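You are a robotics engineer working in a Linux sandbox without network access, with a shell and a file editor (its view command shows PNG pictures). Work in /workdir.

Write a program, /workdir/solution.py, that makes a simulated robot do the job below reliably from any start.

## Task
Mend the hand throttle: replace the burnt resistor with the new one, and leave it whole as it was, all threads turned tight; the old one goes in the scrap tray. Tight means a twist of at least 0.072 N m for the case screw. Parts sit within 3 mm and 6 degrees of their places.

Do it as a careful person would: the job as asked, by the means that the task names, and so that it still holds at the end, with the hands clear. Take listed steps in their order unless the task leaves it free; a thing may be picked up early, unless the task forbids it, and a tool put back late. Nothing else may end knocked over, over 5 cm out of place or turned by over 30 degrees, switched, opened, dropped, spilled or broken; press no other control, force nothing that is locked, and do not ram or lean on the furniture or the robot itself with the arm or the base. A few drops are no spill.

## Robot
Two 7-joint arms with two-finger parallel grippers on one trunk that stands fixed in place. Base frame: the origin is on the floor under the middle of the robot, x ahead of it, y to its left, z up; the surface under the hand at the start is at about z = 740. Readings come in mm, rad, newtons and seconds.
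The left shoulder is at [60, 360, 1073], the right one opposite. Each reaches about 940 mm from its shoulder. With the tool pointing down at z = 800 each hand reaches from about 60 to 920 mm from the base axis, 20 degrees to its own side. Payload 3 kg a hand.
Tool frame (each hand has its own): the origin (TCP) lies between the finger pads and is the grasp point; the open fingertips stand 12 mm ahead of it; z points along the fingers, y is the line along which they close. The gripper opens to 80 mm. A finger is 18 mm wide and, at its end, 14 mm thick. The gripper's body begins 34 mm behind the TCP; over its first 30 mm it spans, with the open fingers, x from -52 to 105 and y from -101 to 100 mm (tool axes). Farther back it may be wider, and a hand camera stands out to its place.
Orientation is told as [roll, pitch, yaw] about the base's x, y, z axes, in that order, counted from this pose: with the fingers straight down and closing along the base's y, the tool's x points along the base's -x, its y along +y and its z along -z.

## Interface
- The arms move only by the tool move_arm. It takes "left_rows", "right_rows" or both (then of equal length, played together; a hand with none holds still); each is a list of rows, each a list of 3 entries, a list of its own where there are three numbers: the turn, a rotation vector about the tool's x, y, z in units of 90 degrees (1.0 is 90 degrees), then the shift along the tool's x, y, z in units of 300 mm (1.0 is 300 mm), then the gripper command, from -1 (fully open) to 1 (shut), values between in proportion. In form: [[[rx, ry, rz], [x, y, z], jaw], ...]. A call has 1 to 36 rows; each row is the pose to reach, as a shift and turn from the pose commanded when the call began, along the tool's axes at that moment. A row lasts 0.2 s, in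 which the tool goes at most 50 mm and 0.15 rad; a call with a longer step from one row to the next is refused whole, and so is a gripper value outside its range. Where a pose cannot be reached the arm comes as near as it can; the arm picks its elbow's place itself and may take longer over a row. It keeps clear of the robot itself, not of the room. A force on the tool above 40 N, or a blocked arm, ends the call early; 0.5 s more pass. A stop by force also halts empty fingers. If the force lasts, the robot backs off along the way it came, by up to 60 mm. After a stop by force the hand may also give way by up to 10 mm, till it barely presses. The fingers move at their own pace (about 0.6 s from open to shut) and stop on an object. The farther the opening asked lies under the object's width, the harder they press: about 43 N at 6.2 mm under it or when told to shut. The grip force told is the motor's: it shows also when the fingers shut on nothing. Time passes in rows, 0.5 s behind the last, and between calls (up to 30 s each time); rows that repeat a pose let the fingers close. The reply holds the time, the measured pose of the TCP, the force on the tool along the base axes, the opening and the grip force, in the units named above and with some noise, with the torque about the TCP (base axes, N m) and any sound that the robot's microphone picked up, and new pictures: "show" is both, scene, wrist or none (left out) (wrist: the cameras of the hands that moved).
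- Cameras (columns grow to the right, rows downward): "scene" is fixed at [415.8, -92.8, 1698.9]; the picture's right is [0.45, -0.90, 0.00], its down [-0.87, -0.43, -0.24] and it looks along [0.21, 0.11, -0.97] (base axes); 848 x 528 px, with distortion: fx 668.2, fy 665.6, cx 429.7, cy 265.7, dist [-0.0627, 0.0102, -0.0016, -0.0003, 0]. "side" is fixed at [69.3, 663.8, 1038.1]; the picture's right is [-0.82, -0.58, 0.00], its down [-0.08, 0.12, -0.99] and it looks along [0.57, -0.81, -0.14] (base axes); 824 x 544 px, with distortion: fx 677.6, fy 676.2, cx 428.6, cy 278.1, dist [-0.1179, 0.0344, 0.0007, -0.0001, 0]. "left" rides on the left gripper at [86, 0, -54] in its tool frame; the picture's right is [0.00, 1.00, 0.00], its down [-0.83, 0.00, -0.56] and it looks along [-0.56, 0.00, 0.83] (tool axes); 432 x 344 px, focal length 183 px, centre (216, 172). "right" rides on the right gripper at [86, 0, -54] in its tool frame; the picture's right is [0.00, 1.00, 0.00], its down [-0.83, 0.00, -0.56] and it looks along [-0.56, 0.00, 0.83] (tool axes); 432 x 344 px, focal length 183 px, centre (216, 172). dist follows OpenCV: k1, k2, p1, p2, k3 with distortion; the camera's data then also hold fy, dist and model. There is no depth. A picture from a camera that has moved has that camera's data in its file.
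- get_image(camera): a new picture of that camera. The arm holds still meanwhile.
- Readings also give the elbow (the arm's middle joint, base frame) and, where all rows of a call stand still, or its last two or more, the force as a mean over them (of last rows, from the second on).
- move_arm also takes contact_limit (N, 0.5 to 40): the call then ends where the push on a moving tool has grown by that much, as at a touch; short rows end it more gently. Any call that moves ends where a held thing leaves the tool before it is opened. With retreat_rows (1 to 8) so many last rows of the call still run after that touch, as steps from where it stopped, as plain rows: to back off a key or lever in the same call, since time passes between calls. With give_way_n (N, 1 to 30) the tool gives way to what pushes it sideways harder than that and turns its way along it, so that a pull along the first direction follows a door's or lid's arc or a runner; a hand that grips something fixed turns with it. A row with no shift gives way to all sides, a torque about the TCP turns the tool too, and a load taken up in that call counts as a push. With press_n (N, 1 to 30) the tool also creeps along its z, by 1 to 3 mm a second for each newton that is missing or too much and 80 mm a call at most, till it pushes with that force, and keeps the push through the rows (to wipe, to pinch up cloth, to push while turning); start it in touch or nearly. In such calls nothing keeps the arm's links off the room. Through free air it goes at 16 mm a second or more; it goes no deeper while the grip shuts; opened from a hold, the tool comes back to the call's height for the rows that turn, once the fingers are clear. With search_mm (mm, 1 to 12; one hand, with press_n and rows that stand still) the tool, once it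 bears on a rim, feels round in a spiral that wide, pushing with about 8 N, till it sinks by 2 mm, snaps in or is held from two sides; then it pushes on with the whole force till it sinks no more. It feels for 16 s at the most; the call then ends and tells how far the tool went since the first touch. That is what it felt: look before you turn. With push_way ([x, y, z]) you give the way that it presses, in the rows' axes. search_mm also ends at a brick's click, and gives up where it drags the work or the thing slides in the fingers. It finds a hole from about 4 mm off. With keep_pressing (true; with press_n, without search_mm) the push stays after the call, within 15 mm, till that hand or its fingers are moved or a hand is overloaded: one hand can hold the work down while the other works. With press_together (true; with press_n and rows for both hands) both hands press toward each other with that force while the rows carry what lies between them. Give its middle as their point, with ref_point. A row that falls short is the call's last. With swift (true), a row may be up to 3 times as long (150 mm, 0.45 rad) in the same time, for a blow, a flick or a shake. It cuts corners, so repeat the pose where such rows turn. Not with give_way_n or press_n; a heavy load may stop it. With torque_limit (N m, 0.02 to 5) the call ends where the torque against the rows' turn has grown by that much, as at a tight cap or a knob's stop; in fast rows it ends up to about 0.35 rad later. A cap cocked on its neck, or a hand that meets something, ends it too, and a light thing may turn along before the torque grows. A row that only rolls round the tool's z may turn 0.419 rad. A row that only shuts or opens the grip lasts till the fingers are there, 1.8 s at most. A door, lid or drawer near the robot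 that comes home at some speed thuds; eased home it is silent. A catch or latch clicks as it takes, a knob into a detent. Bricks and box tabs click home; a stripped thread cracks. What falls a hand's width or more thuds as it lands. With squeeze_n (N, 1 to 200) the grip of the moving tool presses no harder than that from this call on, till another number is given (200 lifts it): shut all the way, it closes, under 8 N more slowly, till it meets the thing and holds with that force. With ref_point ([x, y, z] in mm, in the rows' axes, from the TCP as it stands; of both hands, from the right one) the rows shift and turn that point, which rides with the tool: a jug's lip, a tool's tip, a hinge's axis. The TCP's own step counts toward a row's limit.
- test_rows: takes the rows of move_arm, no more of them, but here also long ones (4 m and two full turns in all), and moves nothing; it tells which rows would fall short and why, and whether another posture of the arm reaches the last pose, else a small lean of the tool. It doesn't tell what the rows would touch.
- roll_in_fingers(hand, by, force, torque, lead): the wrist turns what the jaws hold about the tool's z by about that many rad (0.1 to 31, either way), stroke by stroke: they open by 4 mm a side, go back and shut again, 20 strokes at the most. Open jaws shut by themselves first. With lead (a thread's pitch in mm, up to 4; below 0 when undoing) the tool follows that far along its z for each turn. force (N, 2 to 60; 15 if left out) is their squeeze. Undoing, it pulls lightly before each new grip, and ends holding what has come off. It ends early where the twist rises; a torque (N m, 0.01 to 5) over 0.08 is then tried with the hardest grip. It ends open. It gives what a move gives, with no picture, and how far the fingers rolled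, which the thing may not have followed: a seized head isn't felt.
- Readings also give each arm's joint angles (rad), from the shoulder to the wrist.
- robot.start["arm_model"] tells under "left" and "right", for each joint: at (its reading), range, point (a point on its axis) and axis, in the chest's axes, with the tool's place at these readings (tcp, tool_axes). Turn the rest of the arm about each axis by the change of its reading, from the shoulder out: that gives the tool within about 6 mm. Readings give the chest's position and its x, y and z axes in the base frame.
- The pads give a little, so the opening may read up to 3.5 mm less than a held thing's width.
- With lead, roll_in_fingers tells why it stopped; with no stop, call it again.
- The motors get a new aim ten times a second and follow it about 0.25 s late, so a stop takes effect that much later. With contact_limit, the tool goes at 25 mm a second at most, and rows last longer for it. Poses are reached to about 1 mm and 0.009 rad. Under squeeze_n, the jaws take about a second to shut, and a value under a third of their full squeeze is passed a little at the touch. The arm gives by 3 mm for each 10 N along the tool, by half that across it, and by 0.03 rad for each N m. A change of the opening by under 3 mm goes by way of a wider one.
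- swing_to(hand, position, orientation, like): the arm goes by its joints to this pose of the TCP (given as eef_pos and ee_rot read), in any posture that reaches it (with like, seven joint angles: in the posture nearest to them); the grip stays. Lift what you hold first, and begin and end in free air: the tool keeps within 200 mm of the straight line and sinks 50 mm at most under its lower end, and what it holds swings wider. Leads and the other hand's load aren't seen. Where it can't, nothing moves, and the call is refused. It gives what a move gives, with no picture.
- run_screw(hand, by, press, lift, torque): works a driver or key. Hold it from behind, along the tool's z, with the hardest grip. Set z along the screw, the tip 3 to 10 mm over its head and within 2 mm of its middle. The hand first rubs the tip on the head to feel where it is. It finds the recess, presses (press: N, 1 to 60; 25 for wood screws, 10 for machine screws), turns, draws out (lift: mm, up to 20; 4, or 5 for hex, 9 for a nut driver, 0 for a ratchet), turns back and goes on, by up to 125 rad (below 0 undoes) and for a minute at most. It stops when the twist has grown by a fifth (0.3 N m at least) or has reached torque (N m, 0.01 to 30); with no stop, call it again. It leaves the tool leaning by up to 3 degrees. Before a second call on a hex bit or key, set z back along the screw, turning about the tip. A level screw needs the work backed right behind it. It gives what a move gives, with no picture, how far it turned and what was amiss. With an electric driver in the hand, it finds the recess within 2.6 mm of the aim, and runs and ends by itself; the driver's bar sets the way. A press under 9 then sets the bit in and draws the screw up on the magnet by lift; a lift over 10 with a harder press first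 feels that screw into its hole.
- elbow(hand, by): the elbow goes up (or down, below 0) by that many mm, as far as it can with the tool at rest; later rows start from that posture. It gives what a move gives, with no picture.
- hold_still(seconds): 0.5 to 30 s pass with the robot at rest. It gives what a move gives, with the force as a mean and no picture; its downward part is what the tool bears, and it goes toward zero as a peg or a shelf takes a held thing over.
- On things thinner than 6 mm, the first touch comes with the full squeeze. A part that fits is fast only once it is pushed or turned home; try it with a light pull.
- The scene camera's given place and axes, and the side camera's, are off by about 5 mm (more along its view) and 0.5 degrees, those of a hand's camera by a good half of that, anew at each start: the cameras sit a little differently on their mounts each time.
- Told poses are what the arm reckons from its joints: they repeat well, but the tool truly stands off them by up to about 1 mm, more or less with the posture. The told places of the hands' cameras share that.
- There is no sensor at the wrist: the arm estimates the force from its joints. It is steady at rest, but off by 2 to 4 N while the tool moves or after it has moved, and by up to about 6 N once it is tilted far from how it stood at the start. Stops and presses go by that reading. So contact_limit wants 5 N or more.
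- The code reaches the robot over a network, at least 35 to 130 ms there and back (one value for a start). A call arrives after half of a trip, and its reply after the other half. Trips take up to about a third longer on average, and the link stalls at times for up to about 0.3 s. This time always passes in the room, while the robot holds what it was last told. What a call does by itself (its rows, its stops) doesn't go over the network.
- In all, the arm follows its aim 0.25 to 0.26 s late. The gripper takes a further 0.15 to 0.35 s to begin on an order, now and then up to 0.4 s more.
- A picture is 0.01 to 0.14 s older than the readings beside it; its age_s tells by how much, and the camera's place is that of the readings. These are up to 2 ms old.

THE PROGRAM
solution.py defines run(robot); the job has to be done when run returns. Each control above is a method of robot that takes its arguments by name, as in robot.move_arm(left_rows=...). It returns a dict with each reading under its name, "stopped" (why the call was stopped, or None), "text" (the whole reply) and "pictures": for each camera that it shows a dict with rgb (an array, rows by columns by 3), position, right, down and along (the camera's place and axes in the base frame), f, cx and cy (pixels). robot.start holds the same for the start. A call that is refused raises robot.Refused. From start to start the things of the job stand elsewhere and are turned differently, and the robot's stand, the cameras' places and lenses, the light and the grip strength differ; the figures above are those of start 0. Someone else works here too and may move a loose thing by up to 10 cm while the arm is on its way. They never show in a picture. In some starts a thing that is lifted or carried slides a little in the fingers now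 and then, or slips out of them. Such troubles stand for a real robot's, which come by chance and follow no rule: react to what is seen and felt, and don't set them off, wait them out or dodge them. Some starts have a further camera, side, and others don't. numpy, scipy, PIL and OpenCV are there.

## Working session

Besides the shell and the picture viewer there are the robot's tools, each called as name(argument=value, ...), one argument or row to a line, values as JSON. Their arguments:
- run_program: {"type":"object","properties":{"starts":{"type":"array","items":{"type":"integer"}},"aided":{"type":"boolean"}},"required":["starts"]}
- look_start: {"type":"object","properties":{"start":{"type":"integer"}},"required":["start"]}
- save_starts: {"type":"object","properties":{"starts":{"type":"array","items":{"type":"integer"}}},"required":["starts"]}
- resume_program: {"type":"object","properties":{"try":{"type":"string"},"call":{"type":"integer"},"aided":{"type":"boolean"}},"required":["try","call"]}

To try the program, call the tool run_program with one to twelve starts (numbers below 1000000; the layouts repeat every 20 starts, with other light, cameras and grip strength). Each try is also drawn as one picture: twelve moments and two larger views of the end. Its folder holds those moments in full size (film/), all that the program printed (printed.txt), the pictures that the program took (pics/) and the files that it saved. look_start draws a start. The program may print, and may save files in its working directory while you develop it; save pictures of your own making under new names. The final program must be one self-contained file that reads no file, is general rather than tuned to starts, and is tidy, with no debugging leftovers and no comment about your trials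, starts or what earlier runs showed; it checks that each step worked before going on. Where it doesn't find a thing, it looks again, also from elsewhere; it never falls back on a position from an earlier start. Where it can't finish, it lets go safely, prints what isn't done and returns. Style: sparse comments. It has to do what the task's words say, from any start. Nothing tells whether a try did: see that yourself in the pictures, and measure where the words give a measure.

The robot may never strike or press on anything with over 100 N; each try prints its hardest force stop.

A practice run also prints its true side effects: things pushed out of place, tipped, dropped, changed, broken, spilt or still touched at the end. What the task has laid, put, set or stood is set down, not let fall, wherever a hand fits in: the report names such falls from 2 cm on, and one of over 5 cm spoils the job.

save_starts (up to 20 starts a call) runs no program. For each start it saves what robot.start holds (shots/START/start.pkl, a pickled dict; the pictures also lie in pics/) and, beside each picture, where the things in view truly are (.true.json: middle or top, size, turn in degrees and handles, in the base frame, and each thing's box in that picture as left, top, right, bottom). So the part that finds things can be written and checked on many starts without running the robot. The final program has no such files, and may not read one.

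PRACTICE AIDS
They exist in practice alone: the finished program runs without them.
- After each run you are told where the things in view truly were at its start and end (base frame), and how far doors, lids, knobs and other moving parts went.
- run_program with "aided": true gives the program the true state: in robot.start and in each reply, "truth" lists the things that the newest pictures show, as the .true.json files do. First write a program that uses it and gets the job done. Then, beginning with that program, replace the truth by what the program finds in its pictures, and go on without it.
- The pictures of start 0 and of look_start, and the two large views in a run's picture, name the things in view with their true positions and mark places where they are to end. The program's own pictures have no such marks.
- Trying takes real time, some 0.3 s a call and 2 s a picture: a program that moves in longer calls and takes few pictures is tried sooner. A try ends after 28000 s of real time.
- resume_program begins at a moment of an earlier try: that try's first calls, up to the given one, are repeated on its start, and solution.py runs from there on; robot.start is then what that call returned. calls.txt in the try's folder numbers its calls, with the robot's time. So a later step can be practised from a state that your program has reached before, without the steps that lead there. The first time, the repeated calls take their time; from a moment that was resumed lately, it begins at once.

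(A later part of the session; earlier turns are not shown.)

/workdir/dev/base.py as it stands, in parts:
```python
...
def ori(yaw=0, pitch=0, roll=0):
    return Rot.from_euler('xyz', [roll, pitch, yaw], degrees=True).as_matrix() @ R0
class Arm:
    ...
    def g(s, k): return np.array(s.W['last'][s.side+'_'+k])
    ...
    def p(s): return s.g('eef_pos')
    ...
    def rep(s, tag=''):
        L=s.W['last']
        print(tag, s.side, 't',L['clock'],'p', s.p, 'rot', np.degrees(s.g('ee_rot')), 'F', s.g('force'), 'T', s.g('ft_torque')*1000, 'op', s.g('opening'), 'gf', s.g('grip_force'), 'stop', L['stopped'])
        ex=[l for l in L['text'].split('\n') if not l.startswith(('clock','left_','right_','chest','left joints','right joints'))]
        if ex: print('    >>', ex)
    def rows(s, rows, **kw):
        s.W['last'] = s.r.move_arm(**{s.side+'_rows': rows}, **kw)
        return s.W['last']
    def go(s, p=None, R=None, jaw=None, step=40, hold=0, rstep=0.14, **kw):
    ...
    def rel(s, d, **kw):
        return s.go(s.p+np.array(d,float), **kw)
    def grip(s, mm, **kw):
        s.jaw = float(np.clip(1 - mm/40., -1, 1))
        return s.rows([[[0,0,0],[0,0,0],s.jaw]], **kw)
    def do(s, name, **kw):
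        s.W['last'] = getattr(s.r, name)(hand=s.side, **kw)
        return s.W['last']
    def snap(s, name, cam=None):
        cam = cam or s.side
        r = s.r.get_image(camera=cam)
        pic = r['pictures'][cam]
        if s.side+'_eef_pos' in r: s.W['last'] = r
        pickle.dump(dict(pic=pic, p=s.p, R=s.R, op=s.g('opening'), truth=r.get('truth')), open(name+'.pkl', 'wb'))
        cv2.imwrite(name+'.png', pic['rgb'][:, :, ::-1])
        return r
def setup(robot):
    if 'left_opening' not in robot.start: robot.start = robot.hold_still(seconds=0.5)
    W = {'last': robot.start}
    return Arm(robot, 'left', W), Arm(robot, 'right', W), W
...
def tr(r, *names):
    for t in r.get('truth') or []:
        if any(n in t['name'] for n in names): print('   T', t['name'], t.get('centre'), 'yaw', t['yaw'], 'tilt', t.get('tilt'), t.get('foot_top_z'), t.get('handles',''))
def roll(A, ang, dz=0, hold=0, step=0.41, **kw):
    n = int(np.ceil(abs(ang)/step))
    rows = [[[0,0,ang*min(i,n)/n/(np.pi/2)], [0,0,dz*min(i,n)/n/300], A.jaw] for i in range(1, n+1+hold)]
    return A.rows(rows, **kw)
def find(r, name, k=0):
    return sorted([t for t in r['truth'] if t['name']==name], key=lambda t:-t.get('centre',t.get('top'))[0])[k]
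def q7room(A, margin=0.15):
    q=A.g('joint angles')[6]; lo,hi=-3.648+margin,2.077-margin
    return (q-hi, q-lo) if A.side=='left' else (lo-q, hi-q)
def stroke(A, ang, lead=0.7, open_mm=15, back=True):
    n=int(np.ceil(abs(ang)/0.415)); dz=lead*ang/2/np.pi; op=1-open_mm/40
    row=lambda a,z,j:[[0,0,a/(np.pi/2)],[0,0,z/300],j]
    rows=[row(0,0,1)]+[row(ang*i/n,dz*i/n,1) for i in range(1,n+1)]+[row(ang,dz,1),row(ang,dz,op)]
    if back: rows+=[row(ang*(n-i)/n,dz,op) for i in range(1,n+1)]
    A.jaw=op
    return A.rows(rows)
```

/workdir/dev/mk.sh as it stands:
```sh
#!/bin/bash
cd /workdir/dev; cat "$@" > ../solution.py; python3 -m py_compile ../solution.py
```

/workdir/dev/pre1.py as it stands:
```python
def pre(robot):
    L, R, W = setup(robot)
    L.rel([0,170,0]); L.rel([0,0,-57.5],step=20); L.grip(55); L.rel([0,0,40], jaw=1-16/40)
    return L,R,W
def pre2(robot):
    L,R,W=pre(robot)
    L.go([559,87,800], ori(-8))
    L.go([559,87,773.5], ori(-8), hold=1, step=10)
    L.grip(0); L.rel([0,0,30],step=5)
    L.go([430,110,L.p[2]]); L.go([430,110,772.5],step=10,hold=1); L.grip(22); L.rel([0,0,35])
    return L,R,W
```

View /workdir/z.png

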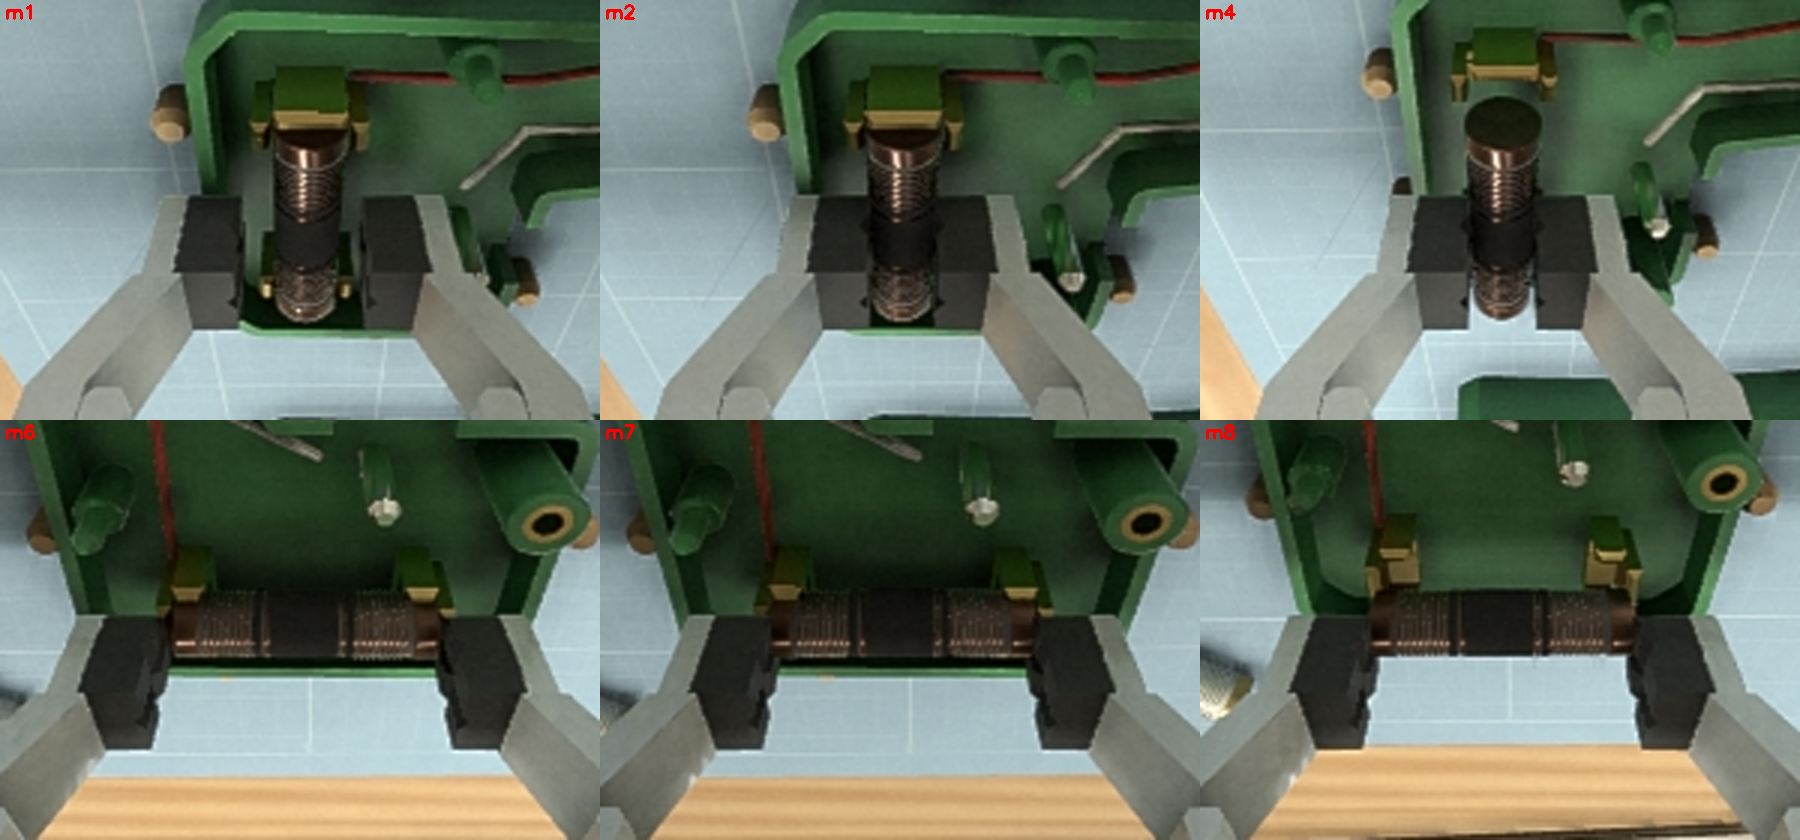

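```bash
cd /workdir/dev
cat > e10.py <<'E'
def run(robot):
    L, R, W = setup(robot)
    L.go([537.5,47.1,795]); L.go([537.5,47.1,790],hold=1); L.rel([0,0,-15],step=1.5,contact_limit=6); L.rep(); tr(L.snap('n0'),'case screw','throttle c')
    L.grip(50); L.rel([0,0,40],jaw=0.6); tr(L.snap('n1'),'case screw','throttle c')
    for k in range(1):
        s=np.array(find(robot.get_image(camera='left'),'case screw',k)['centre']); x,y=s[:2]
        L.go([x,y,830], ori(60), jaw=0.6)
        roll(L,q7room(L)[0]); L.rep()
        L.go([x,y,793.3], hold=1);L.go([x,y,793.3], hold=1); L.rep()
        for i in range(10):
            stroke(L,5.2, lead=0.7 if L.p[2]>788.6 else 0); L.rep(); 
            r=robot.get_image(camera='left'); t=find(r,'case screw',0); print(t['centre'],t['yaw'],t['tilt'],find(r,'throttle cover')['centre'],find(r,'throttle cover')['yaw'])
        L.snap(f'n2')
E
./mk.sh base.py pre1.py e10.py
```

```text
(no output)
```

resume_program(
  try="runs/007_start0",
  call=57,
  aided=true,
)

```text
start 0: the program ran to its end; ended at 268 s after 33 calls; force stops 0; side effects: none; picture: runs/011_start0/film.png
truly, at the start (base frame, mm): new resistor middle [652.0, -21.0, 752.0], turned -127.0 degrees; wiper trigger middle [575.0, 91.0, 760.0], turned -90.0 degrees; throttle cover middle [555.0, 70.0, 767.0], turned -90.0 degrees; case screw middle [577.0, 111.0, 771.0], turned -90.0 degrees; case screw middle [503.0, 42.0, 771.0], turned -90.0 degrees; burnt resistor middle [611.0, 75.0, 760.0], turned -90.0 degrees; scrap tray inside top [596.0, -167.0, 750.0], turned -37.0 degrees; stubby screwdriver middle [559.0, 371.0, 794.0], turned 76.0 degrees; scrap tray middle [596.0, -167.0, 757.0], turned -37.0 degrees; throttle work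 board middle [540.0, 75.0, 760.0], turned -90.0 degrees; throttle case middle [549.0, 70.0, 757.0], turned -90.0 degrees
truly, at the end (base frame, mm): new resistor middle [652.0, -21.0, 753.0], turned -127.0 degrees; wiper trigger middle [575.0, 89.0, 760.0], turned -89.0 degrees; throttle cover middle [555.0, 70.0, 767.0], turned -92.0 degrees; case screw middle [578.0, 110.0, 771.0], turned 22.0 degrees; case screw middle [502.0, 43.0, 776.0], turned 30.0 degrees; burnt resistor middle [611.0, 72.0, 760.0], turned -92.0 degrees; scrap tray inside top [596.0, -167.0, 750.0], turned -37.0 degrees; throttle case middle [549.0, 70.0, 757.0], turned -92.0 degrees; throttle work board middle [540.0, 75.0, 760.0], turned -90.0 degrees; stubby screwdriver middle [559.0, 371.0, 794.0], turned 64.0 degrees; scrap tray middle [596.0, -167.0, 757.0], turned -37.0 degrees; throttle leaflet middle [887.0, -9.0, 873.0], turned -85.0 degrees
 0 [768.0, 784.0] 
   T case screw [503.0, 42.0, 776.0] yaw 31.0 tilt 0 [768.0, 784.0] 
   T throttle case [550.0, 70.0, 757.0] yaw -91.0 tilt 0 [746.0, 769.0] 
   T throttle cover [556.0, 70.0, 767.0] yaw -91.0 tilt 0 [759.0, 775.0] 
   T case screw [578.0, 110.0, 776.0] yaw 55.0 tilt 0 [768.0, 784.0] 
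   T case screw [503.0, 43.0, 776.0] yaw 31.0 tilt 0 [768.0, 784.0] 
   T throttle case [549.0, 70.0, 757.0] yaw -91.0 tilt 0 [746.0, 769.0] 
 left t 192.9 p [577.9 110.4 829.3] rot [ 0.29  0.11 91.5 ] F [-0.3 -0.9  0.8] T [ -20. -100.  -80.] op 15.5 gf 0.0 stop None
 left t 194.9 p [578.9 109.8 792.9] rot [ 0.29  0.11 91.21] F [ 0.7 -1.2 -0.9] T [ -10.  -40. -150.] op 15.5 gf 0.1 stop None
 left t 202.1 p [578.6 109.9 792.3] rot [ 0.29  0.29 91.5 ] F [ 2.2 -0.1 -0.8] T [-120.  160. -120.] op 15.4 gf 0.0 stop None
[578.0, 110.0, 775.0] 119.0 0 [555.0, 71.0, 767.0] -92.0
 left t 209.4 p [578.8 110.5 791.5] rot [ 0.11 -0.17 91.9 ] F [ 1.3 -0.5  0.7] T [-90. 140.  50.] op 15.3 gf 0.1 stop None
[578.0, 110.0, 774.0] 180.0 0 [555.0, 70.0, 767.0] -92.0
 left t 216.6 p [578.3 109.5 791.2] rot [-0.23  0.17 91.9 ] F [ 0.9 -0.1  0.8] T [-110.   10.   30.] op 15.5 gf 0.1 stop None
[578.0, 110.0, 774.0] -119.0 0 [556.0, 70.0, 767.0] -92.0
 left t 223.9 p [579.5 110.3 790.6] rot [ 0.17  0.11 92.02] F [1.6 1.2 0. ] T [-120.  190.  240.] op 15.4 gf 0.1 stop None
[579.0, 110.0, 773.0] -55.0 0 [555.0, 70.0, 767.0] -92.0
 left t 231.3 p [579.  109.8 790.1] rot [ 0.17 -0.11 91.39] F [ 1.1 -0.2  0.7] T [-20. 190.  40.] op 15.3 gf 0.0 stop None
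[579.0, 110.0, 772.0] 6.0 0 [556.0, 70.0, 767.0] -92.0
 left t 238.6 p [578.5 110.2 789. ] rot [ 0.4   0.23 91.9 ] F [1.4 2.1 0.2] T [-220.   30.   60.] op 14.6 gf 0.0 stop None
[579.0, 110.0, 772.0] 68.0 0 [556.0, 70.0, 767.0] -92.0
 left t 245.9 p [578.9 110.3 788.6] rot [ 0.    0.06 91.67] F [ 0.3 -0.5 -0.8] T [-70. -20. 140.] op 15.3 gf 0.0 stop None
[579.0, 110.0, 771.0] 129.0 0 [556.0, 71.0, 767.0] -92.0
 left t 253.0 p [578.6 110.4 789. ] rot [ 0.11  0.11 91.62] F [ 0.4 -0.9  0.7] T [-60. -30.  20.] op 15.3 gf 0.1 stop None
[578.0, 110.0, 771.0] 24.0 0 [556.0, 70.0, 767.0] -92.0
 left t 260.3 p [579.  109.8 788.3] rot [ 0.17  0.23 91.5 ] F [ 1.8  0.4 -0.3] T [-180.  170.  120.] op 15.1 gf 0.0 stop None
[578.0, 111.0, 771.0] 26.0 0 [557.0, 70.0, 767.0] -90.0
 left t 267.6 p [579.  109.9 788.1] rot [-0.11  0.11 91.5 ] F [1.  0.1 0. ] T [ 50. -20. 200.] op 15.3 gf 0.1 stop None
[578.0, 110.0, 771.0] 22.0 0 [555.0, 70.0, 767.0] -92.0
```

```bash
cd /workdir/runs/011_start0;  grep -v ">>" printed.txt | head -14| cut -c1-130
```

```text
 left t 187.1 p [538.   46.5 778.5] rot [-0.11  0.    6.13] F [ 0.5 -0.2  0.7] T [50. 60.  0.] op 38.6 gf 42.4 stop stopped in row
   T throttle cover [556.0, 70.0, 767.0] yaw -91.0 tilt 0 [759.0, 775.0] 
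   T case screw [578.0, 110.0, 776.0] yaw 55.0 tilt 0 [768.0, 784.0] 
   T case screw [503.0, 42.0, 776.0] yaw 31.0 tilt 0 [768.0, 784.0] 
   T throttle case [550.0, 70.0, 757.0] yaw -91.0 tilt 0 [746.0, 769.0] 
   T throttle cover [556.0, 70.0, 767.0] yaw -91.0 tilt 0 [759.0, 775.0] 
   T case screw [578.0, 110.0, 776.0] yaw 55.0 tilt 0 [768.0, 784.0] 
   T case screw [503.0, 43.0, 776.0] yaw 31.0 tilt 0 [768.0, 784.0] 
   T throttle case [549.0, 70.0, 757.0] yaw -91.0 tilt 0 [746.0, 769.0] 
 left t 192.9 p [577.9 110.4 829.3] rot [ 0.29  0.11 91.5 ] F [-0.3 -0.9  0.8] T [ -20. -100.  -80.] op 15.5 gf 0.0 stop None
 left t 194.9 p [578.9 109.8 792.9] rot [ 0.29  0.11 91.21] F [ 0.7 -1.2 -0.9] T [ -10.  -40. -150.] op 15.5 gf 0.1 stop None
 left t 202.1 p [578.6 109.9 792.3] rot [ 0.29  0.29 91.5 ] F [ 2.2 -0.1 -0.8] T [-120.  160. -120.] op 15.4 gf 0.0 stop None
[578.0, 110.0, 775.0] 119.0 0 [555.0, 71.0, 767.0] -92.0
 left t 209.4 p [578.8 110.5 791.5] rot [ 0.11 -0.17 91.9 ] F [ 1.3 -0.5  0.7] T [-90. 140.  50.] op 15.3 gf 0.1 stop None
```

```bash
cd /workdir/dev
cat > e11.py <<'E'
def run(robot):
    L, R, W = setup(robot)
    s=np.array(find(robot.start,'case screw')['centre']); x,y=s[:2]
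    R.go([480,-250,985], ori(0))
    L.go([x,y,830], ori(0), jaw=0.5)
    L.go([x,y,788.3], ori(0), hold=1);L.go([x,y,788.3], ori(0), hold=1); L.rep()
    yaw=lambda: np.degrees(L.g('ee_rot')[2])
    for T in (0.03,0.05,0.072):
        r=roll(L,1.2,step=0.1,torque_limit=T); print('free',T,yaw(),r['stopped']); L.go(R=ori(0),rstep=0.4)
    L.grip(0, squeeze_n=200); L.rep()
    for T,st in ((0.05,.1),(0.072,.1),(0.1,.1),(0.14,.1),(0.18,.1),(0.25,.1),(0.072,.41),(0.1,.41)):
        roll(L,-1.2); y0=yaw()
        r=roll(L,1.8,step=st,torque_limit=T)
        q=robot.get_image(camera='left')
        print('T',T,st,'turned %.1f'%(y0-yaw()),find(q,'case screw')['yaw']-find(q,'throttle case')['yaw'],L.g('grip_force'),L.g('ft_torque')[2],r['stopped'])
    roll(L,-1.2); L.grip(16)
    L.do('roll_in_fingers', by=2.5, force=25, lead=0.8, torque=0.1); L.rep(); q=robot.get_image(camera='left'); print(find(q,'case screw')['yaw']-find(q,'throttle case')['yaw'])
E
sed -i 's/L.go(R=ori(0),rstep=0.4)/roll(L,np.radians(yaw()))/' e11.py
./mk.sh base.py e11.py
```

```text
(no output)
```

run_program(
  starts=[0,12,1,13,2,10],
  aided=true,
)

```text
start 0: the program ran to its end; ended at 74 s after 39 calls; force stops 0; side effects: none; picture: runs/012_start0/film.png
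truly, at the start (base frame, mm): new resistor middle [652.0, -21.0, 752.0], turned -127.0 degrees; wiper trigger middle [575.0, 91.0, 760.0], turned -90.0 degrees; throttle cover middle [555.0, 70.0, 767.0], turned -90.0 degrees; case screw middle [577.0, 111.0, 771.0], turned -90.0 degrees; case screw middle [503.0, 42.0, 771.0], turned -90.0 degrees; burnt resistor middle [611.0, 75.0, 760.0], turned -90.0 degrees; scrap tray inside top [596.0, -167.0, 750.0], turned -37.0 degrees; stubby screwdriver middle [559.0, 371.0, 794.0], turned 76.0 degrees; scrap tray middle [596.0, -167.0, 757.0], turned -37.0 degrees; throttle work board middle [540.0, 75.0, 760.0], turned -90.0 degrees; throttle case middle [549.0, 70.0, 757.0], turned -90.0 degrees
truly, at the end (base frame, mm): new resistor middle [652.0, -21.0, 753.0], turned -127.0 degrees; wiper trigger middle [576.0, 90.0, 760.0], turned -89.0 degrees; throttle cover middle [556.0, 70.0, 767.0], turned -90.0 degrees; case screw middle [578.0, 110.0, 771.0], turned -104.0 degrees; case screw middle [503.0, 42.0, 771.0], turned -90.0 degrees; scrap tray inside top [596.0, -167.0, 750.0], turned -36.0 degrees; throttle case middle [550.0, 70.0, 757.0], turned -90.0 degrees; throttle work board middle [540.0, 75.0, 760.0], turned -90.0 degrees; stubby screwdriver middle [558.0, 371.0, 794.0], turned 60.0 degrees; scrap tray middle [596.0, -167.0, 757.0], turned -36.0 degrees; throttle leaflet middle [887.0, -9.0, 873.0], turned -85.0 degrees
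 left t 5.7 p [576.6 111.3 788.1] rot [-0.11  0.17 -0.4 ] F [ 2.5 -0.1 -0.2] T [-100.  250.  -50.] op 20.2 gf 0.1 stop None
free 0.03 -1.3750987083139758 stopped in row 2 (left hand): the torque grew by the amount asked; the commanded pose is now the measured one
free 0.05 -10.828902327972559 stopped in row 4 (left hand): the torque grew by the amount asked; the commanded pose is now the measured one
free 0.072 -25.725805001373963 stopped in row 6 (left hand): the torque grew by the amount asked; the commanded pose is now the measured one
 left t 13.6 p [576.7 110.7 788.5] rot [ 0.    0.23 -0.23] F [ 1.4 -0.1  0.4] T [-110.   70.  120.] op 7.6 gf 43.3 stop None
T 0.05 0.1 turned 17.5 50.0 42.7 0.09 stopped in row 4 (left hand): the torque grew by the amount asked; the commanded pose is now the measured one
T 0.072 0.1 turned 103.0 18.0 43.1 0.04 None
T 0.1 0.1 turned 62.2 25.0 43.2 -0.01 stopped in row 13 (left hand): the torque grew by the amount asked; the commanded pose is now the measured one
T 0.14 0.1 turned 10.4 81.0 43.1 -0.03 stopped in row 4 (left hand): the torque grew by the amount asked; the commanded pose is now the measured one
T 0.18 0.1 turned 102.8 36.0 42.6 -0.11 None
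T 0.25 0.1 turned 103.1 1.0 42.9 0.18 None
T 0.072 0.41 turned 103.2 -11.0 43.3 -0.09 None
T 0.1 0.41 turned 26.4 29.0 43.4 -0.04 stopped in row 3 (left hand): the torque grew by the amount asked; the commanded pose is now the measured one
 left t 73.9 p [576.4 109.8 788.8] rot [ 0.   -0.29  9.4 ] F [1.  1.  0.7] T [-190.   30.  -20.] op 14.1 gf 0.0 stop the twist at the wrist rose to the torque asked for
    >> ['fingers rolled: 1.937', 'strokes: 4', 'stopped: the twist at the wrist rose to the torque asked for']
-14.0

start 12: the program ran to its end; ended at 74 s after 39 calls; force stops 0; side effects: none; picture: runs/012_start12/film.png
truly, at the start (base frame, mm): new resistor middle [628.0, 198.0, 752.0], turned 151.0 degrees; wiper trigger middle [625.0, 91.0, 760.0], turned -90.0 degrees; throttle cover middle [605.0, 70.0, 767.0], turned -90.0 degrees; case screw middle [627.0, 111.0, 771.0], turned -90.0 degrees; case screw middle [553.0, 42.0, 771.0], turned -90.0 degrees; burnt resistor middle [661.0, 75.0, 760.0], turned -90.0 degrees; scrap tray inside top [580.0, -210.0, 750.0], turned -90.0 degrees; stubby screwdriver middle [609.0, 371.0, 794.0], turned 76.0 degrees; scrap tray middle [580.0, -210.0, 757.0], turned -90.0 degrees; throttle case middle [599.0, 70.0, 757.0], turned -90.0 degrees; throttle work board middle [590.0, 75.0, 760.0], turned -90.0 degrees; throttle leaflet middle [875.0, 129.0, 873.0], turned -90.0 degrees
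truly, at the end (base frame, mm): new resistor middle [628.0, 198.0, 753.0], turned 151.0 degrees; wiper trigger middle [623.0, 89.0, 760.0], turned -91.0 degrees; throttle cover middle [603.0, 70.0, 767.0], turned -92.0 degrees; case screw middle [626.0, 110.0, 771.0], turned -103.0 degrees; case screw middle [550.0, 43.0, 771.0], turned -92.0 degrees; burnt resistor middle [659.0, 73.0, 760.0], turned -92.0 degrees; scrap tray inside top [580.0, -210.0, 750.0], turned -90.0 degrees; throttle case middle [597.0, 70.0, 757.0], turned -92.0 degrees; throttle work board middle [590.0, 75.0, 760.0], turned -90.0 degrees; throttle leaflet middle [875.0, 129.0, 873.0], turned -90.0 degrees; scrap tray middle [580.0, -210.0, 757.0], turned -90.0 degrees; stubby screwdriver middle [608.0, 371.0, 794.0], turned 62.0 degrees
 left t 6.1 p [627.3 111.3 788.5] rot [-0.11 -0.11  0.11] F [-1.2  1.   0.5] T [ -20. -140.  -60.] op 20.3 gf 0.1 stop None
free 0.03 -4.068000345428844 stopped in row 3 (left hand): the torque grew by the amount asked; the commanded pose is now the measured one
free 0.05 -23.20479070279834 stopped in row 6 (left hand): the torque grew by the amount asked; the commanded pose is now the measured one
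free 0.072 -66.74958313274091 stopped in row 12 (left hand): the torque grew by the amount asked; the commanded pose is now the measured one
 left t 16.2 p [626.1 109.6 788.5] rot [ 0.11 -0.29  0.17] F [ 1.7 -0.4 -0.8] T [150. 190. -90.] op 7.8 gf 35.3 stop None
T 0.05 0.1 turned 103.4 -6.0 35.1 -0.18 None
T 0.072 0.1 turned 9.1 51.0 35.1 -0.09 stopped in row 3 (left hand): the torque grew by the amount asked; the commanded pose is now the measured one
T 0.1 0.1 turned 103.1 18.0 34.3 -0.15 None
T 0.14 0.1 turned 97.1 -10.0 34.8 0.08 stopped in row 18 (left hand): the torque grew by the amount asked; the commanded pose is now the measured one
T 0.18 0.1 turned 103.6 -14.0 34.7 -0.2 None
T 0.25 0.1 turned 103.2 -12.0 35.4 0.01 None
T 0.072 0.41 turned 68.4 -13.0 35.3 0.03 stopped in row 4 (left hand): the torque grew by the amount asked; the commanded pose is now the measured one
T 0.1 0.41 turned 101.8 -14.0 34.8 0.0 stopped in row 5 (left hand): the torque grew by the amount asked; the commanded pose is now the measured one
 left t 73.7 p [626.  110.  788.3] rot [ -0.57   0.52 148.4 ] F [ 0.3  1.  -2.5] T [  90.  200. -120.] op 14.6 gf 0.0 stop None
    >> ['fingers rolled: 2.496', 'strokes: 4']
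-11.0

start 1: the program ran to its end; ended at 65 s after 39 calls; force stops 0; side effects: none; picture: runs/012_start1/film.png
truly, at the start (base frame, mm): new resistor middle [546.0, -77.0, 752.0], turned -39.0 degrees; wiper trigger middle [625.0, 41.0, 760.0], turned -90.0 degrees; throttle cover middle [605.0, 21.0, 767.0], turned -90.0 degrees; case screw middle [627.0, 61.0, 771.0], turned -90.0 degrees; case screw middle [553.0, -8.0, 771.0], turned -90.0 degrees; scrap tray inside top [608.0, -213.0, 750.0], turned -20.0 degrees; stubby screwdriver middle [608.0, 321.0, 794.0], turned 76.0 degrees; scrap tray middle [608.0, -213.0, 757.0], turned -20.0 degrees; throttle work board middle [590.0, 25.0, 760.0], turned -90.0 degrees; throttle case middle [599.0, 21.0, 757.0], turned -90.0 degrees; throttle leaflet middle [906.0, 39.0, 873.0], turned -78.0 degrees
truly, at the end (base frame, mm): new resistor middle [546.0, -77.0, 753.0], turned -39.0 degrees; wiper trigger middle [624.0, 39.0, 760.0], turned -90.0 degrees; throttle cover middle [604.0, 20.0, 767.0], turned -92.0 degrees; case screw middle [627.0, 60.0, 771.0], turned -98.0 degrees; case screw middle [551.0, -6.0, 771.0], turned -92.0 degrees; burnt resistor middle [660.0, 22.0, 760.0], turned -92.0 degrees; scrap tray inside top [608.0, -213.0, 750.0], turned -20.0 degrees; throttle case middle [598.0, 20.0, 757.0], turned -92.0 degrees; throttle work board middle [590.0, 25.0, 760.0], turned -90.0 degrees; stubby screwdriver middle [608.0, 321.0, 794.0], turned 67.0 degrees; scrap tray middle [608.0, -213.0, 757.0], turned -20.0 degrees; throttle leaflet middle [906.0, 39.0, 873.0], turned -78.0 degrees
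 left t 5.7 p [627.6  61.5 788.5] rot [-0.29  0.    0.  ] F [0.1 1.3 0.2] T [-100.   80.   20.] op 20.6 gf 0.1 stop None
free 0.03 -6.302535746439055 stopped in row 3 (left hand): the torque grew by the amount asked; the commanded pose is now the measured one
free 0.05 -11.172677005051053 stopped in row 3 (left hand): the torque grew by the amount asked; the commanded pose is now the measured one
free 0.072 -68.98411853375111 None
 left t 15.0 p [626.9  60.7 788.7] rot [ 0.11 -0.34 -0.11] F [ 1.2 -0.8  0.6] T [-20. 200.  10.] op 7.8 gf 24.6 stop None
T 0.05 0.1 turned 34.1 31.0 24.0 0.07 stopped in row 8 (left hand): the torque grew by the amount asked; the commanded pose is now the measured one
T 0.072 0.1 turned 103.4 6.0 24.4 0.05 None
T 0.1 0.1 turned 95.7 2.0 24.2 0.09 stopped in row 18 (left hand): the torque grew by the amount asked; the commanded pose is now the measured one
T 0.14 0.1 turned 72.7 -1.0 23.8 0.1 stopped in row 14 (left hand): the torque grew by the amount asked; the commanded pose is now the measured one
T 0.18 0.1 turned 103.4 -5.0 24.2 0.06 None
T 0.25 0.1 turned 103.1 -3.0 23.8 0.12 None
T 0.072 0.41 turned 103.1 -5.0 24.3 0.0 None
T 0.1 0.41 turned 103.5 -5.0 23.8 0.04 stopped in row 5 (left hand): the torque grew by the amount asked; the commanded pose is now the measured one
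 left t 64.5 p [626.4  59.2 788.5] rot [ -0.69   0.11 118.49] F [ 0.   0.2 -1.9] T [ 80.  10. -10.] op 14.5 gf 0.0 stop None
    >> ['fingers rolled: 2.496', 'strokes: 2']
-6.0

start 13: the program ran to its end; ended at 70 s after 39 calls; force stops 0; side effects: none; picture: runs/012_start13/film.png
truly, at the start (base frame, mm): new resistor middle [706.0, -107.0, 752.0], turned 137.0 degrees; wiper trigger middle [625.0, 41.0, 760.0], turned -90.0 degrees; throttle cover middle [605.0, 21.0, 767.0], turned -90.0 degrees; case screw middle [627.0, 61.0, 771.0], turned -90.0 degrees; case screw middle [553.0, -8.0, 771.0], turned -90.0 degrees; burnt resistor middle [661.0, 25.0, 760.0], turned -90.0 degrees; scrap tray inside top [669.0, -220.0, 750.0], turned -86.0 degrees; scrap tray middle [669.0, -220.0, 757.0], turned -86.0 degrees; stubby screwdriver middle [608.0, 321.0, 794.0], turned 76.0 degrees; throttle work board middle [590.0, 25.0, 760.0], turned -90.0 degrees; throttle case middle [599.0, 21.0, 757.0], turned -90.0 degrees
truly, at the end (base frame, mm): new resistor middle [706.0, -107.0, 753.0], turned 137.0 degrees; wiper trigger middle [624.0, 39.0, 760.0], turned -90.0 degrees; throttle cover middle [603.0, 20.0, 767.0], turned -91.0 degrees; case screw middle [626.0, 60.0, 771.0], turned -101.0 degrees; case screw middle [550.0, -8.0, 771.0], turned -91.0 degrees; scrap tray inside top [669.0, -220.0, 750.0], turned -86.0 degrees; throttle case middle [597.0, 20.0, 757.0], turned -91.0 degrees; throttle work board middle [589.0, 25.0, 760.0], turned -90.0 degrees; stubby screwdriver middle [607.0, 321.0, 794.0], turned 61.0 degrees; throttle leaflet middle [899.0, 2.0, 873.0], turned -91.0 degrees; scrap tray middle [669.0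, -220.0, 757.0], turned -86.0 degrees
 left t 6.3 p [626.9  61.3 788.8] rot [-0.23  0.23  0.  ] F [2.2 1.3 0.9] T [-140.  270.   20.] op 19.9 gf 0.1 stop None
free 0.03 -68.86952697472495 None
free 0.05 -63.31183636195597 stopped in row 12 (left hand): the torque grew by the amount asked; the commanded pose is now the measured one
free 0.072 -68.98411853375111 None
 left t 21.0 p [626.9  60.4 789. ] rot [-0.17  0.29  0.29] F [-0.2  1.5  0.6] T [-230.  -60.   60.] op 7.8 gf 28.1 stop None
T 0.05 0.1 turned 7.7 59.0 28.1 -0.02 stopped in row 3 (left hand): the torque grew by the amount asked; the commanded pose is now the measured one
T 0.072 0.1 turned 21.0 109.0 28.0 0.12 stopped in row 5 (left hand): the torque grew by the amount asked; the commanded pose is now the measured one
T 0.1 0.1 turned 53.5 77.0 28.3 0.1 stopped in row 10 (left hand): the torque grew by the amount asked; the commanded pose is now the measured one
T 0.14 0.1 turned 103.2 28.0 28.6 -0.02 None
T 0.18 0.1 turned 103.2 -3.0 27.7 0.13 None
T 0.25 0.1 turned 102.9 -9.0 28.1 0.11 None
T 0.072 0.41 turned 76.7 6.0 27.9 -0.01 stopped in row 5 (left hand): the torque grew by the amount asked; the commanded pose is now the measured one
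T 0.1 0.41 turned 103.1 -10.0 28.1 0.04 None
 left t 70.0 p [626.4  60.8 789.1] rot [  -0.29   -0.23 -159.28] F [-0.1  1.2  0.3] T [-120.  -30.   40.] op 14.8 gf 0.1 stop None
    >> ['fingers rolled: 2.496', 'strokes: 2']
-10.0

start 2: the program ran to its end; ended at 76 s after 39 calls; force stops 0; side effects: none; picture: runs/012_start2/film.png
truly, at the start (base frame, mm): new resistor middle [577.0, -56.0, 752.0], turned -80.0 degrees; wiper trigger middle [575.0, 91.0, 760.0], turned -90.0 degrees; throttle cover middle [555.0, 71.0, 767.0], turned -90.0 degrees; case screw middle [577.0, 111.0, 771.0], turned -90.0 degrees; case screw middle [503.0, 42.0, 771.0], turned -90.0 degrees; burnt resistor middle [611.0, 75.0, 760.0], turned -90.0 degrees; scrap tray inside top [530.0, -210.0, 750.0], turned -90.0 degrees; stubby screwdriver middle [558.0, 371.0, 794.0], turned 76.0 degrees; scrap tray middle [530.0, -210.0, 757.0], turned -90.0 degrees; throttle leaflet middle [844.0, 11.0, 873.0], turned -85.0 degrees; throttle work board middle [540.0, 75.0, 760.0], turned -90.0 degrees; throttle case middle [549.0, 71.0, 757.0], turned -90.0 degrees
truly, at the end (base frame, mm): new resistor middle [577.0, -56.0, 753.0], turned -80.0 degrees; wiper trigger middle [574.0, 90.0, 760.0], turned -90.0 degrees; throttle cover middle [553.0, 70.0, 767.0], turned -92.0 degrees; case screw middle [576.0, 110.0, 771.0], turned -102.0 degrees; case screw middle [500.0, 44.0, 771.0], turned -92.0 degrees; scrap tray inside top [530.0, -210.0, 750.0], turned -90.0 degrees; throttle case middle [547.0, 70.0, 757.0], turned -92.0 degrees; throttle work board middle [540.0, 75.0, 760.0], turned -90.0 degrees; scrap tray middle [530.0, -210.0, 757.0], turned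 -90.0 degrees; stubby screwdriver middle [558.0, 371.0, 794.0], turned 61.0 degrees; throttle leaflet middle [844.0, 11.0, 873.0], turned -85.0 degrees
 left t 6.6 p [576.4 111.1 788.8] rot [0.   0.17 0.11] F [ 1.5 -0.2 -0.7] T [ -10.  160. -120.] op 20.3 gf 0.1 stop None
free 0.03 -33.231552117587746 stopped in row 8 (left hand): the torque grew by the amount asked; the commanded pose is now the measured one
free 0.05 -7.563042895726867 stopped in row 2 (left hand): the torque grew by the amount asked; the commanded pose is now the measured one
free 0.072 -68.81223119521188 None
 left t 17.4 p [576.4 110.1 788.8] rot [0.11 0.11 0.  ] F [ 0.5 -0.9 -0.7] T [130. 160.   0.] op 7.6 gf 44.2 stop None
T 0.05 0.1 turned 37.5 7.0 43.8 -0.03 stopped in row 8 (left hand): the torque grew by the amount asked; the commanded pose is now the measured one
T 0.072 0.1 turned 7.3 68.0 44.1 -0.02 stopped in row 3 (left hand): the torque grew by the amount asked; the commanded pose is now the measured one
T 0.1 0.1 turned 103.2 11.0 44.3 0.08 None
T 0.14 0.1 turned 86.2 -6.0 44.4 -0.03 stopped in row 16 (left hand): the torque grew by the amount asked; the commanded pose is now the measured one
T 0.18 0.1 turned 103.3 -17.0 43.9 -0.02 None
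T 0.25 0.1 turned 102.9 -18.0 43.9 0.11 None
T 0.072 0.41 turned 50.3 -8.0 43.5 -0.11 stopped in row 4 (left hand): the torque grew by the amount asked; the commanded pose is now the measured one
T 0.1 0.41 turned 90.7 -21.0 43.9 0.06 stopped in row 5 (left hand): the torque grew by the amount asked; the commanded pose is now the measured one
 left t 75.6 p [576.7 109.5 788.1] rot [ -0.29   0.11 -43.6 ] F [ 1.2 -1.9 -0.7] T [280. 220. -60.] op 14.6 gf 0.1 stop the twist at the wrist rose to the torque asked for
    >> ['fingers rolled: 1.466', 'strokes: 2', 'stopped: the twist at the wrist rose to the torque asked for']
-10.0

start 10: the program ran to its end; ended at 67 s after 39 calls; force stops 0; side effects: none; picture: runs/012_start10/film.png
truly, at the start (base frame, mm): new resistor middle [402.0, 166.0, 752.0], turned 73.0 degrees; wiper trigger middle [475.0, 91.0, 760.0], turned -90.0 degrees; throttle cover middle [455.0, 71.0, 767.0], turned -90.0 degrees; case screw middle [477.0, 111.0, 771.0], turned -90.0 degrees; case screw middle [403.0, 42.0, 771.0], turned -90.0 degrees; scrap tray inside top [427.0, -118.0, 750.0], turned 179.0 degrees; stubby screwdriver middle [458.0, 371.0, 794.0], turned 76.0 degrees; throttle leaflet middle [794.0, -26.0, 873.0], turned -103.0 degrees; scrap tray middle [427.0, -118.0, 757.0], turned 179.0 degrees; throttle work board middle [440.0, 75.0, 760.0], turned -90.0 degrees; throttle case middle [449.0, 71.0, 757.0], turned -90.0 degrees
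truly, at the end (base frame, mm): new resistor middle [402.0, 166.0, 753.0], turned 73.0 degrees; wiper trigger middle [474.0, 89.0, 760.0], turned -89.0 degrees; throttle cover middle [454.0, 69.0, 767.0], turned -91.0 degrees; case screw middle [476.0, 109.0, 771.0], turned -95.0 degrees; case screw middle [401.0, 41.0, 771.0], turned -91.0 degrees; burnt resistor middle [510.0, 73.0, 760.0], turned -91.0 degrees; scrap tray inside top [427.0, -118.0, 750.0], turned 179.0 degrees; throttle case middle [448.0, 69.0, 757.0], turned -91.0 degrees; throttle work board middle [440.0, 75.0, 760.0], turned -90.0 degrees; scrap tray middle [427.0, -118.0, 757.0], turned 179.0 degrees; stubby screwdriver middle [458.0, 371.0, 794.0], turned 62.0 degrees; throttle leaflet middle [794.0, -26.0, 873.0], turned -103.0 degrees
 left t 6.2 p [476.8 110.2 787.9] rot [0.   0.11 0.11] F [-0.4 -1.7 -1.1] T [120.  80.  40.] op 20.4 gf 0.0 stop None
free 0.03 -68.92682275423803 stopped in row 12 (left hand): the torque grew by the amount asked; the commanded pose is now the measured one
free 0.05 -68.98411853375111 None
free 0.072 -37.872510258147415 stopped in row 8 (left hand): the torque grew by the amount asked; the commanded pose is now the measured one
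 left t 19.6 p [477.  111.2 787.6] rot [ 0.   -0.29  0.  ] F [ 1.8 -0.6 -1.1] T [-70. 200.  80.] op 7.9 gf 32.1 stop None
T 0.05 0.1 turned 39.8 28.0 31.6 0.06 stopped in row 8 (left hand): the torque grew by the amount asked; the commanded pose is now the measured one
T 0.072 0.1 turned 45.1 52.0 32.0 0.01 stopped in row 10 (left hand): the torque grew by the amount asked; the commanded pose is now the measured one
T 0.1 0.1 turned 103.4 19.0 32.2 -0.09 None
T 0.14 0.1 turned 103.3 -3.0 31.8 -0.02 None
T 0.18 0.1 turned 103.4 -5.0 32.3 0.01 None
T 0.25 0.1 turned 103.2 -5.0 32.1 0.04 None
T 0.072 0.41 turned 73.9 -6.0 31.5 0.01 stopped in row 5 (left hand): the torque grew by the amount asked; the commanded pose is now the measured one
T 0.1 0.41 turned 103.8 -10.0 31.9 0.01 None
 left t 67.4 p [475.4 110.4 787.7] rot [ -0.17   0.23 161.63] F [ 1.8  0.3 -0.1] T [-40. 210. -50.] op 15.0 gf 0.0 stop None
    >> ['fingers rolled: 2.496', 'strokes: 2']
-4.0
```

```bash
cd /workdir/runs;  ls -la --time-style=full-iso 012*/printed.txt
```

```text
-rw-r--r-- 1 agent agent 1732 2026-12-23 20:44:45.429369421 +0000 012_start0/printed.txt
-rw-r--r-- 1 agent agent 1503 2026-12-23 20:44:11.249368172 +0000 012_start1/printed.txt
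-rw-r--r-- 1 agent agent 1402 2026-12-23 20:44:19.057368458 +0000 012_start10/printed.txt
-rw-r--r-- 1 agent agent 1624 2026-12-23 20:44:23.309368613 +0000 012_start12/printed.txt
-rw-r--r-- 1 agent agent 1412 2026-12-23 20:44:26.349368724 +0000 012_start13/printed.txt
-rw-r--r-- 1 agent agent 1724 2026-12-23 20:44:51.517369644 +0000 012_start2/printed.txt
```

```bash
cd /workdir/dev
cat > e12.py <<'E'
def run(robot):
    L, R, W = setup(robot)
    log=open('log.txt','w'); P=lambda *a: print(*a,file=log,flush=True)
    s=np.array(find(robot.start,'case screw',1)['centre']); x,y=s[:2]
    R.go([480,-250,985], ori(0))
    L.go([x,y,830], ori(0), jaw=0.5)
    def mv(d,n=1,hold=0):
        d=np.array(d,float)
        L.rows([[[0,0,0],(d*min(i,n)/n/300).tolist(),L.jaw] for i in range(1,n+1+hold)])
    c=np.zeros(3); p0=L.p; R_=L.R
    for d,n in [((0,0,0),1)]*2+[((0,0,1),1)]*4+[((0,0,-5),2)]*4+[((.3,0,0),1)]*4+[((0,.6,0),1)]*4+[((0,0,12),8),((0,0,-12),8)]*2+[((0,0,12),1),((0,0,-12),1)]*2:
        mv(d,n); c+=R_@np.array(d); P(d,n,L.p-p0-c,np.degrees(L.g('ee_rot')))
    L.go([x,y,800], ori(0));L.go([x,y,788.3], ori(0), hold=1)
    L.grip(0, squeeze_n=200); P(L.p,L.g('force'),L.g('grip_force'),L.g('opening'))
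    for i in range(6):
        r=L.rows([[[0,0,0],[1.5/300,0,0],1]]); P('pull',L.p,L.g('force'),L.g('opening'),r['stopped'])
    L.grip(20); L.go([x,y,788.3], ori(0), hold=1); L.grip(0)
    for lim in (16,22,30):
        r=L.rows([[[0,0,0],[i*1./300,0,0],1] for i in range(1,9)],contact_limit=lim); P('lim',lim,L.p,L.g('force'),L.g('opening'),r['stopped'])
        L.grip(20); L.go([x,y,788.3], ori(0), hold=1); L.grip(0)
    L.grip(20)
E
./mk.sh base.py e12.py
```

```text
(no output)
```

run_program(
  starts=[0,1],
  aided=true,
)

```text
start 0: the program ran to its end; ended at 62 s after 53 calls; force stops 0; side effects: none; picture: runs/013_start0/film.png
truly, at the start (base frame, mm): new resistor middle [652.0, -21.0, 752.0], turned -127.0 degrees; wiper trigger middle [575.0, 91.0, 760.0], turned -90.0 degrees; throttle cover middle [555.0, 70.0, 767.0], turned -90.0 degrees; case screw middle [577.0, 111.0, 771.0], turned -90.0 degrees; case screw middle [503.0, 42.0, 771.0], turned -90.0 degrees; burnt resistor middle [611.0, 75.0, 760.0], turned -90.0 degrees; scrap tray inside top [596.0, -167.0, 750.0], turned -37.0 degrees; stubby screwdriver middle [559.0, 371.0, 794.0], turned 76.0 degrees; scrap tray middle [596.0, -167.0, 757.0], turned -37.0 degrees; throttle work board middle [540.0, 75.0, 760.0], turned -90.0 degrees; throttle case middle [549.0, 70.0, 757.0], turned -90.0 degrees
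truly, at the end (base frame, mm): new resistor middle [636.0, -25.0, 753.0], turned -127.0 degrees; wiper trigger middle [557.0, 87.0, 760.0], turned -92.0 degrees; throttle cover middle [536.0, 67.0, 767.0], turned -92.0 degrees; case screw middle [560.0, 107.0, 771.0], turned -92.0 degrees; case screw middle [483.0, 41.0, 771.0], turned -89.0 degrees; burnt resistor middle [593.0, 70.0, 760.0], turned -93.0 degrees; scrap tray inside top [579.0, -170.0, 750.0], turned -37.0 degrees; throttle case middle [530.0, 68.0, 757.0], turned -92.0 degrees; throttle work board middle [523.0, 73.0, 760.0], turned -91.0 degrees; scrap tray middle [579.0, -170.0, 757.0], turned -37.0 degrees; stubby screwdriver middle [545.0, 368.0, 794.0], turned 41.0 degrees; throttle leaflet middle [887.0, -9.0, 873.0], turned -85.0 degrees

start 1: the program ran to its end; ended at 62 s after 53 calls; force stops 0; side effects: none; picture: runs/013_start1/film.png
truly, at the start (base frame, mm): new resistor middle [546.0, -77.0, 752.0], turned -39.0 degrees; wiper trigger middle [625.0, 41.0, 760.0], turned -90.0 degrees; throttle cover middle [605.0, 21.0, 767.0], turned -90.0 degrees; case screw middle [627.0, 61.0, 771.0], turned -90.0 degrees; case screw middle [553.0, -8.0, 771.0], turned -90.0 degrees; scrap tray inside top [608.0, -213.0, 750.0], turned -20.0 degrees; stubby screwdriver middle [608.0, 321.0, 794.0], turned 76.0 degrees; scrap tray middle [608.0, -213.0, 757.0], turned -20.0 degrees; throttle work board middle [590.0, 25.0, 760.0], turned -90.0 degrees; throttle case middle [599.0, 21.0, 757.0], turned -90.0 degrees; throttle leaflet middle [906.0, 39.0, 873.0], turned -78.0 degrees
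truly, at the end (base frame, mm): new resistor middle [530.0, -77.0, 753.0], turned -40.0 degrees; wiper trigger middle [607.0, 38.0, 760.0], turned -93.0 degrees; throttle cover middle [586.0, 19.0, 767.0], turned -93.0 degrees; case screw middle [610.0, 58.0, 771.0], turned -93.0 degrees; case screw middle [533.0, -7.0, 771.0], turned -92.0 degrees; scrap tray inside top [591.0, -214.0, 750.0], turned -20.0 degrees; throttle case middle [580.0, 19.0, 757.0], turned -93.0 degrees; throttle work board middle [574.0, 24.0, 760.0], turned -91.0 degrees; scrap tray middle [591.0, -214.0, 757.0], turned -20.0 degrees; stubby screwdriver middle [595.0, 320.0, 794.0], turned 38.0 degrees; throttle leaflet middle [906.0, 39.0, 873.0], turned -78.0 degrees
```

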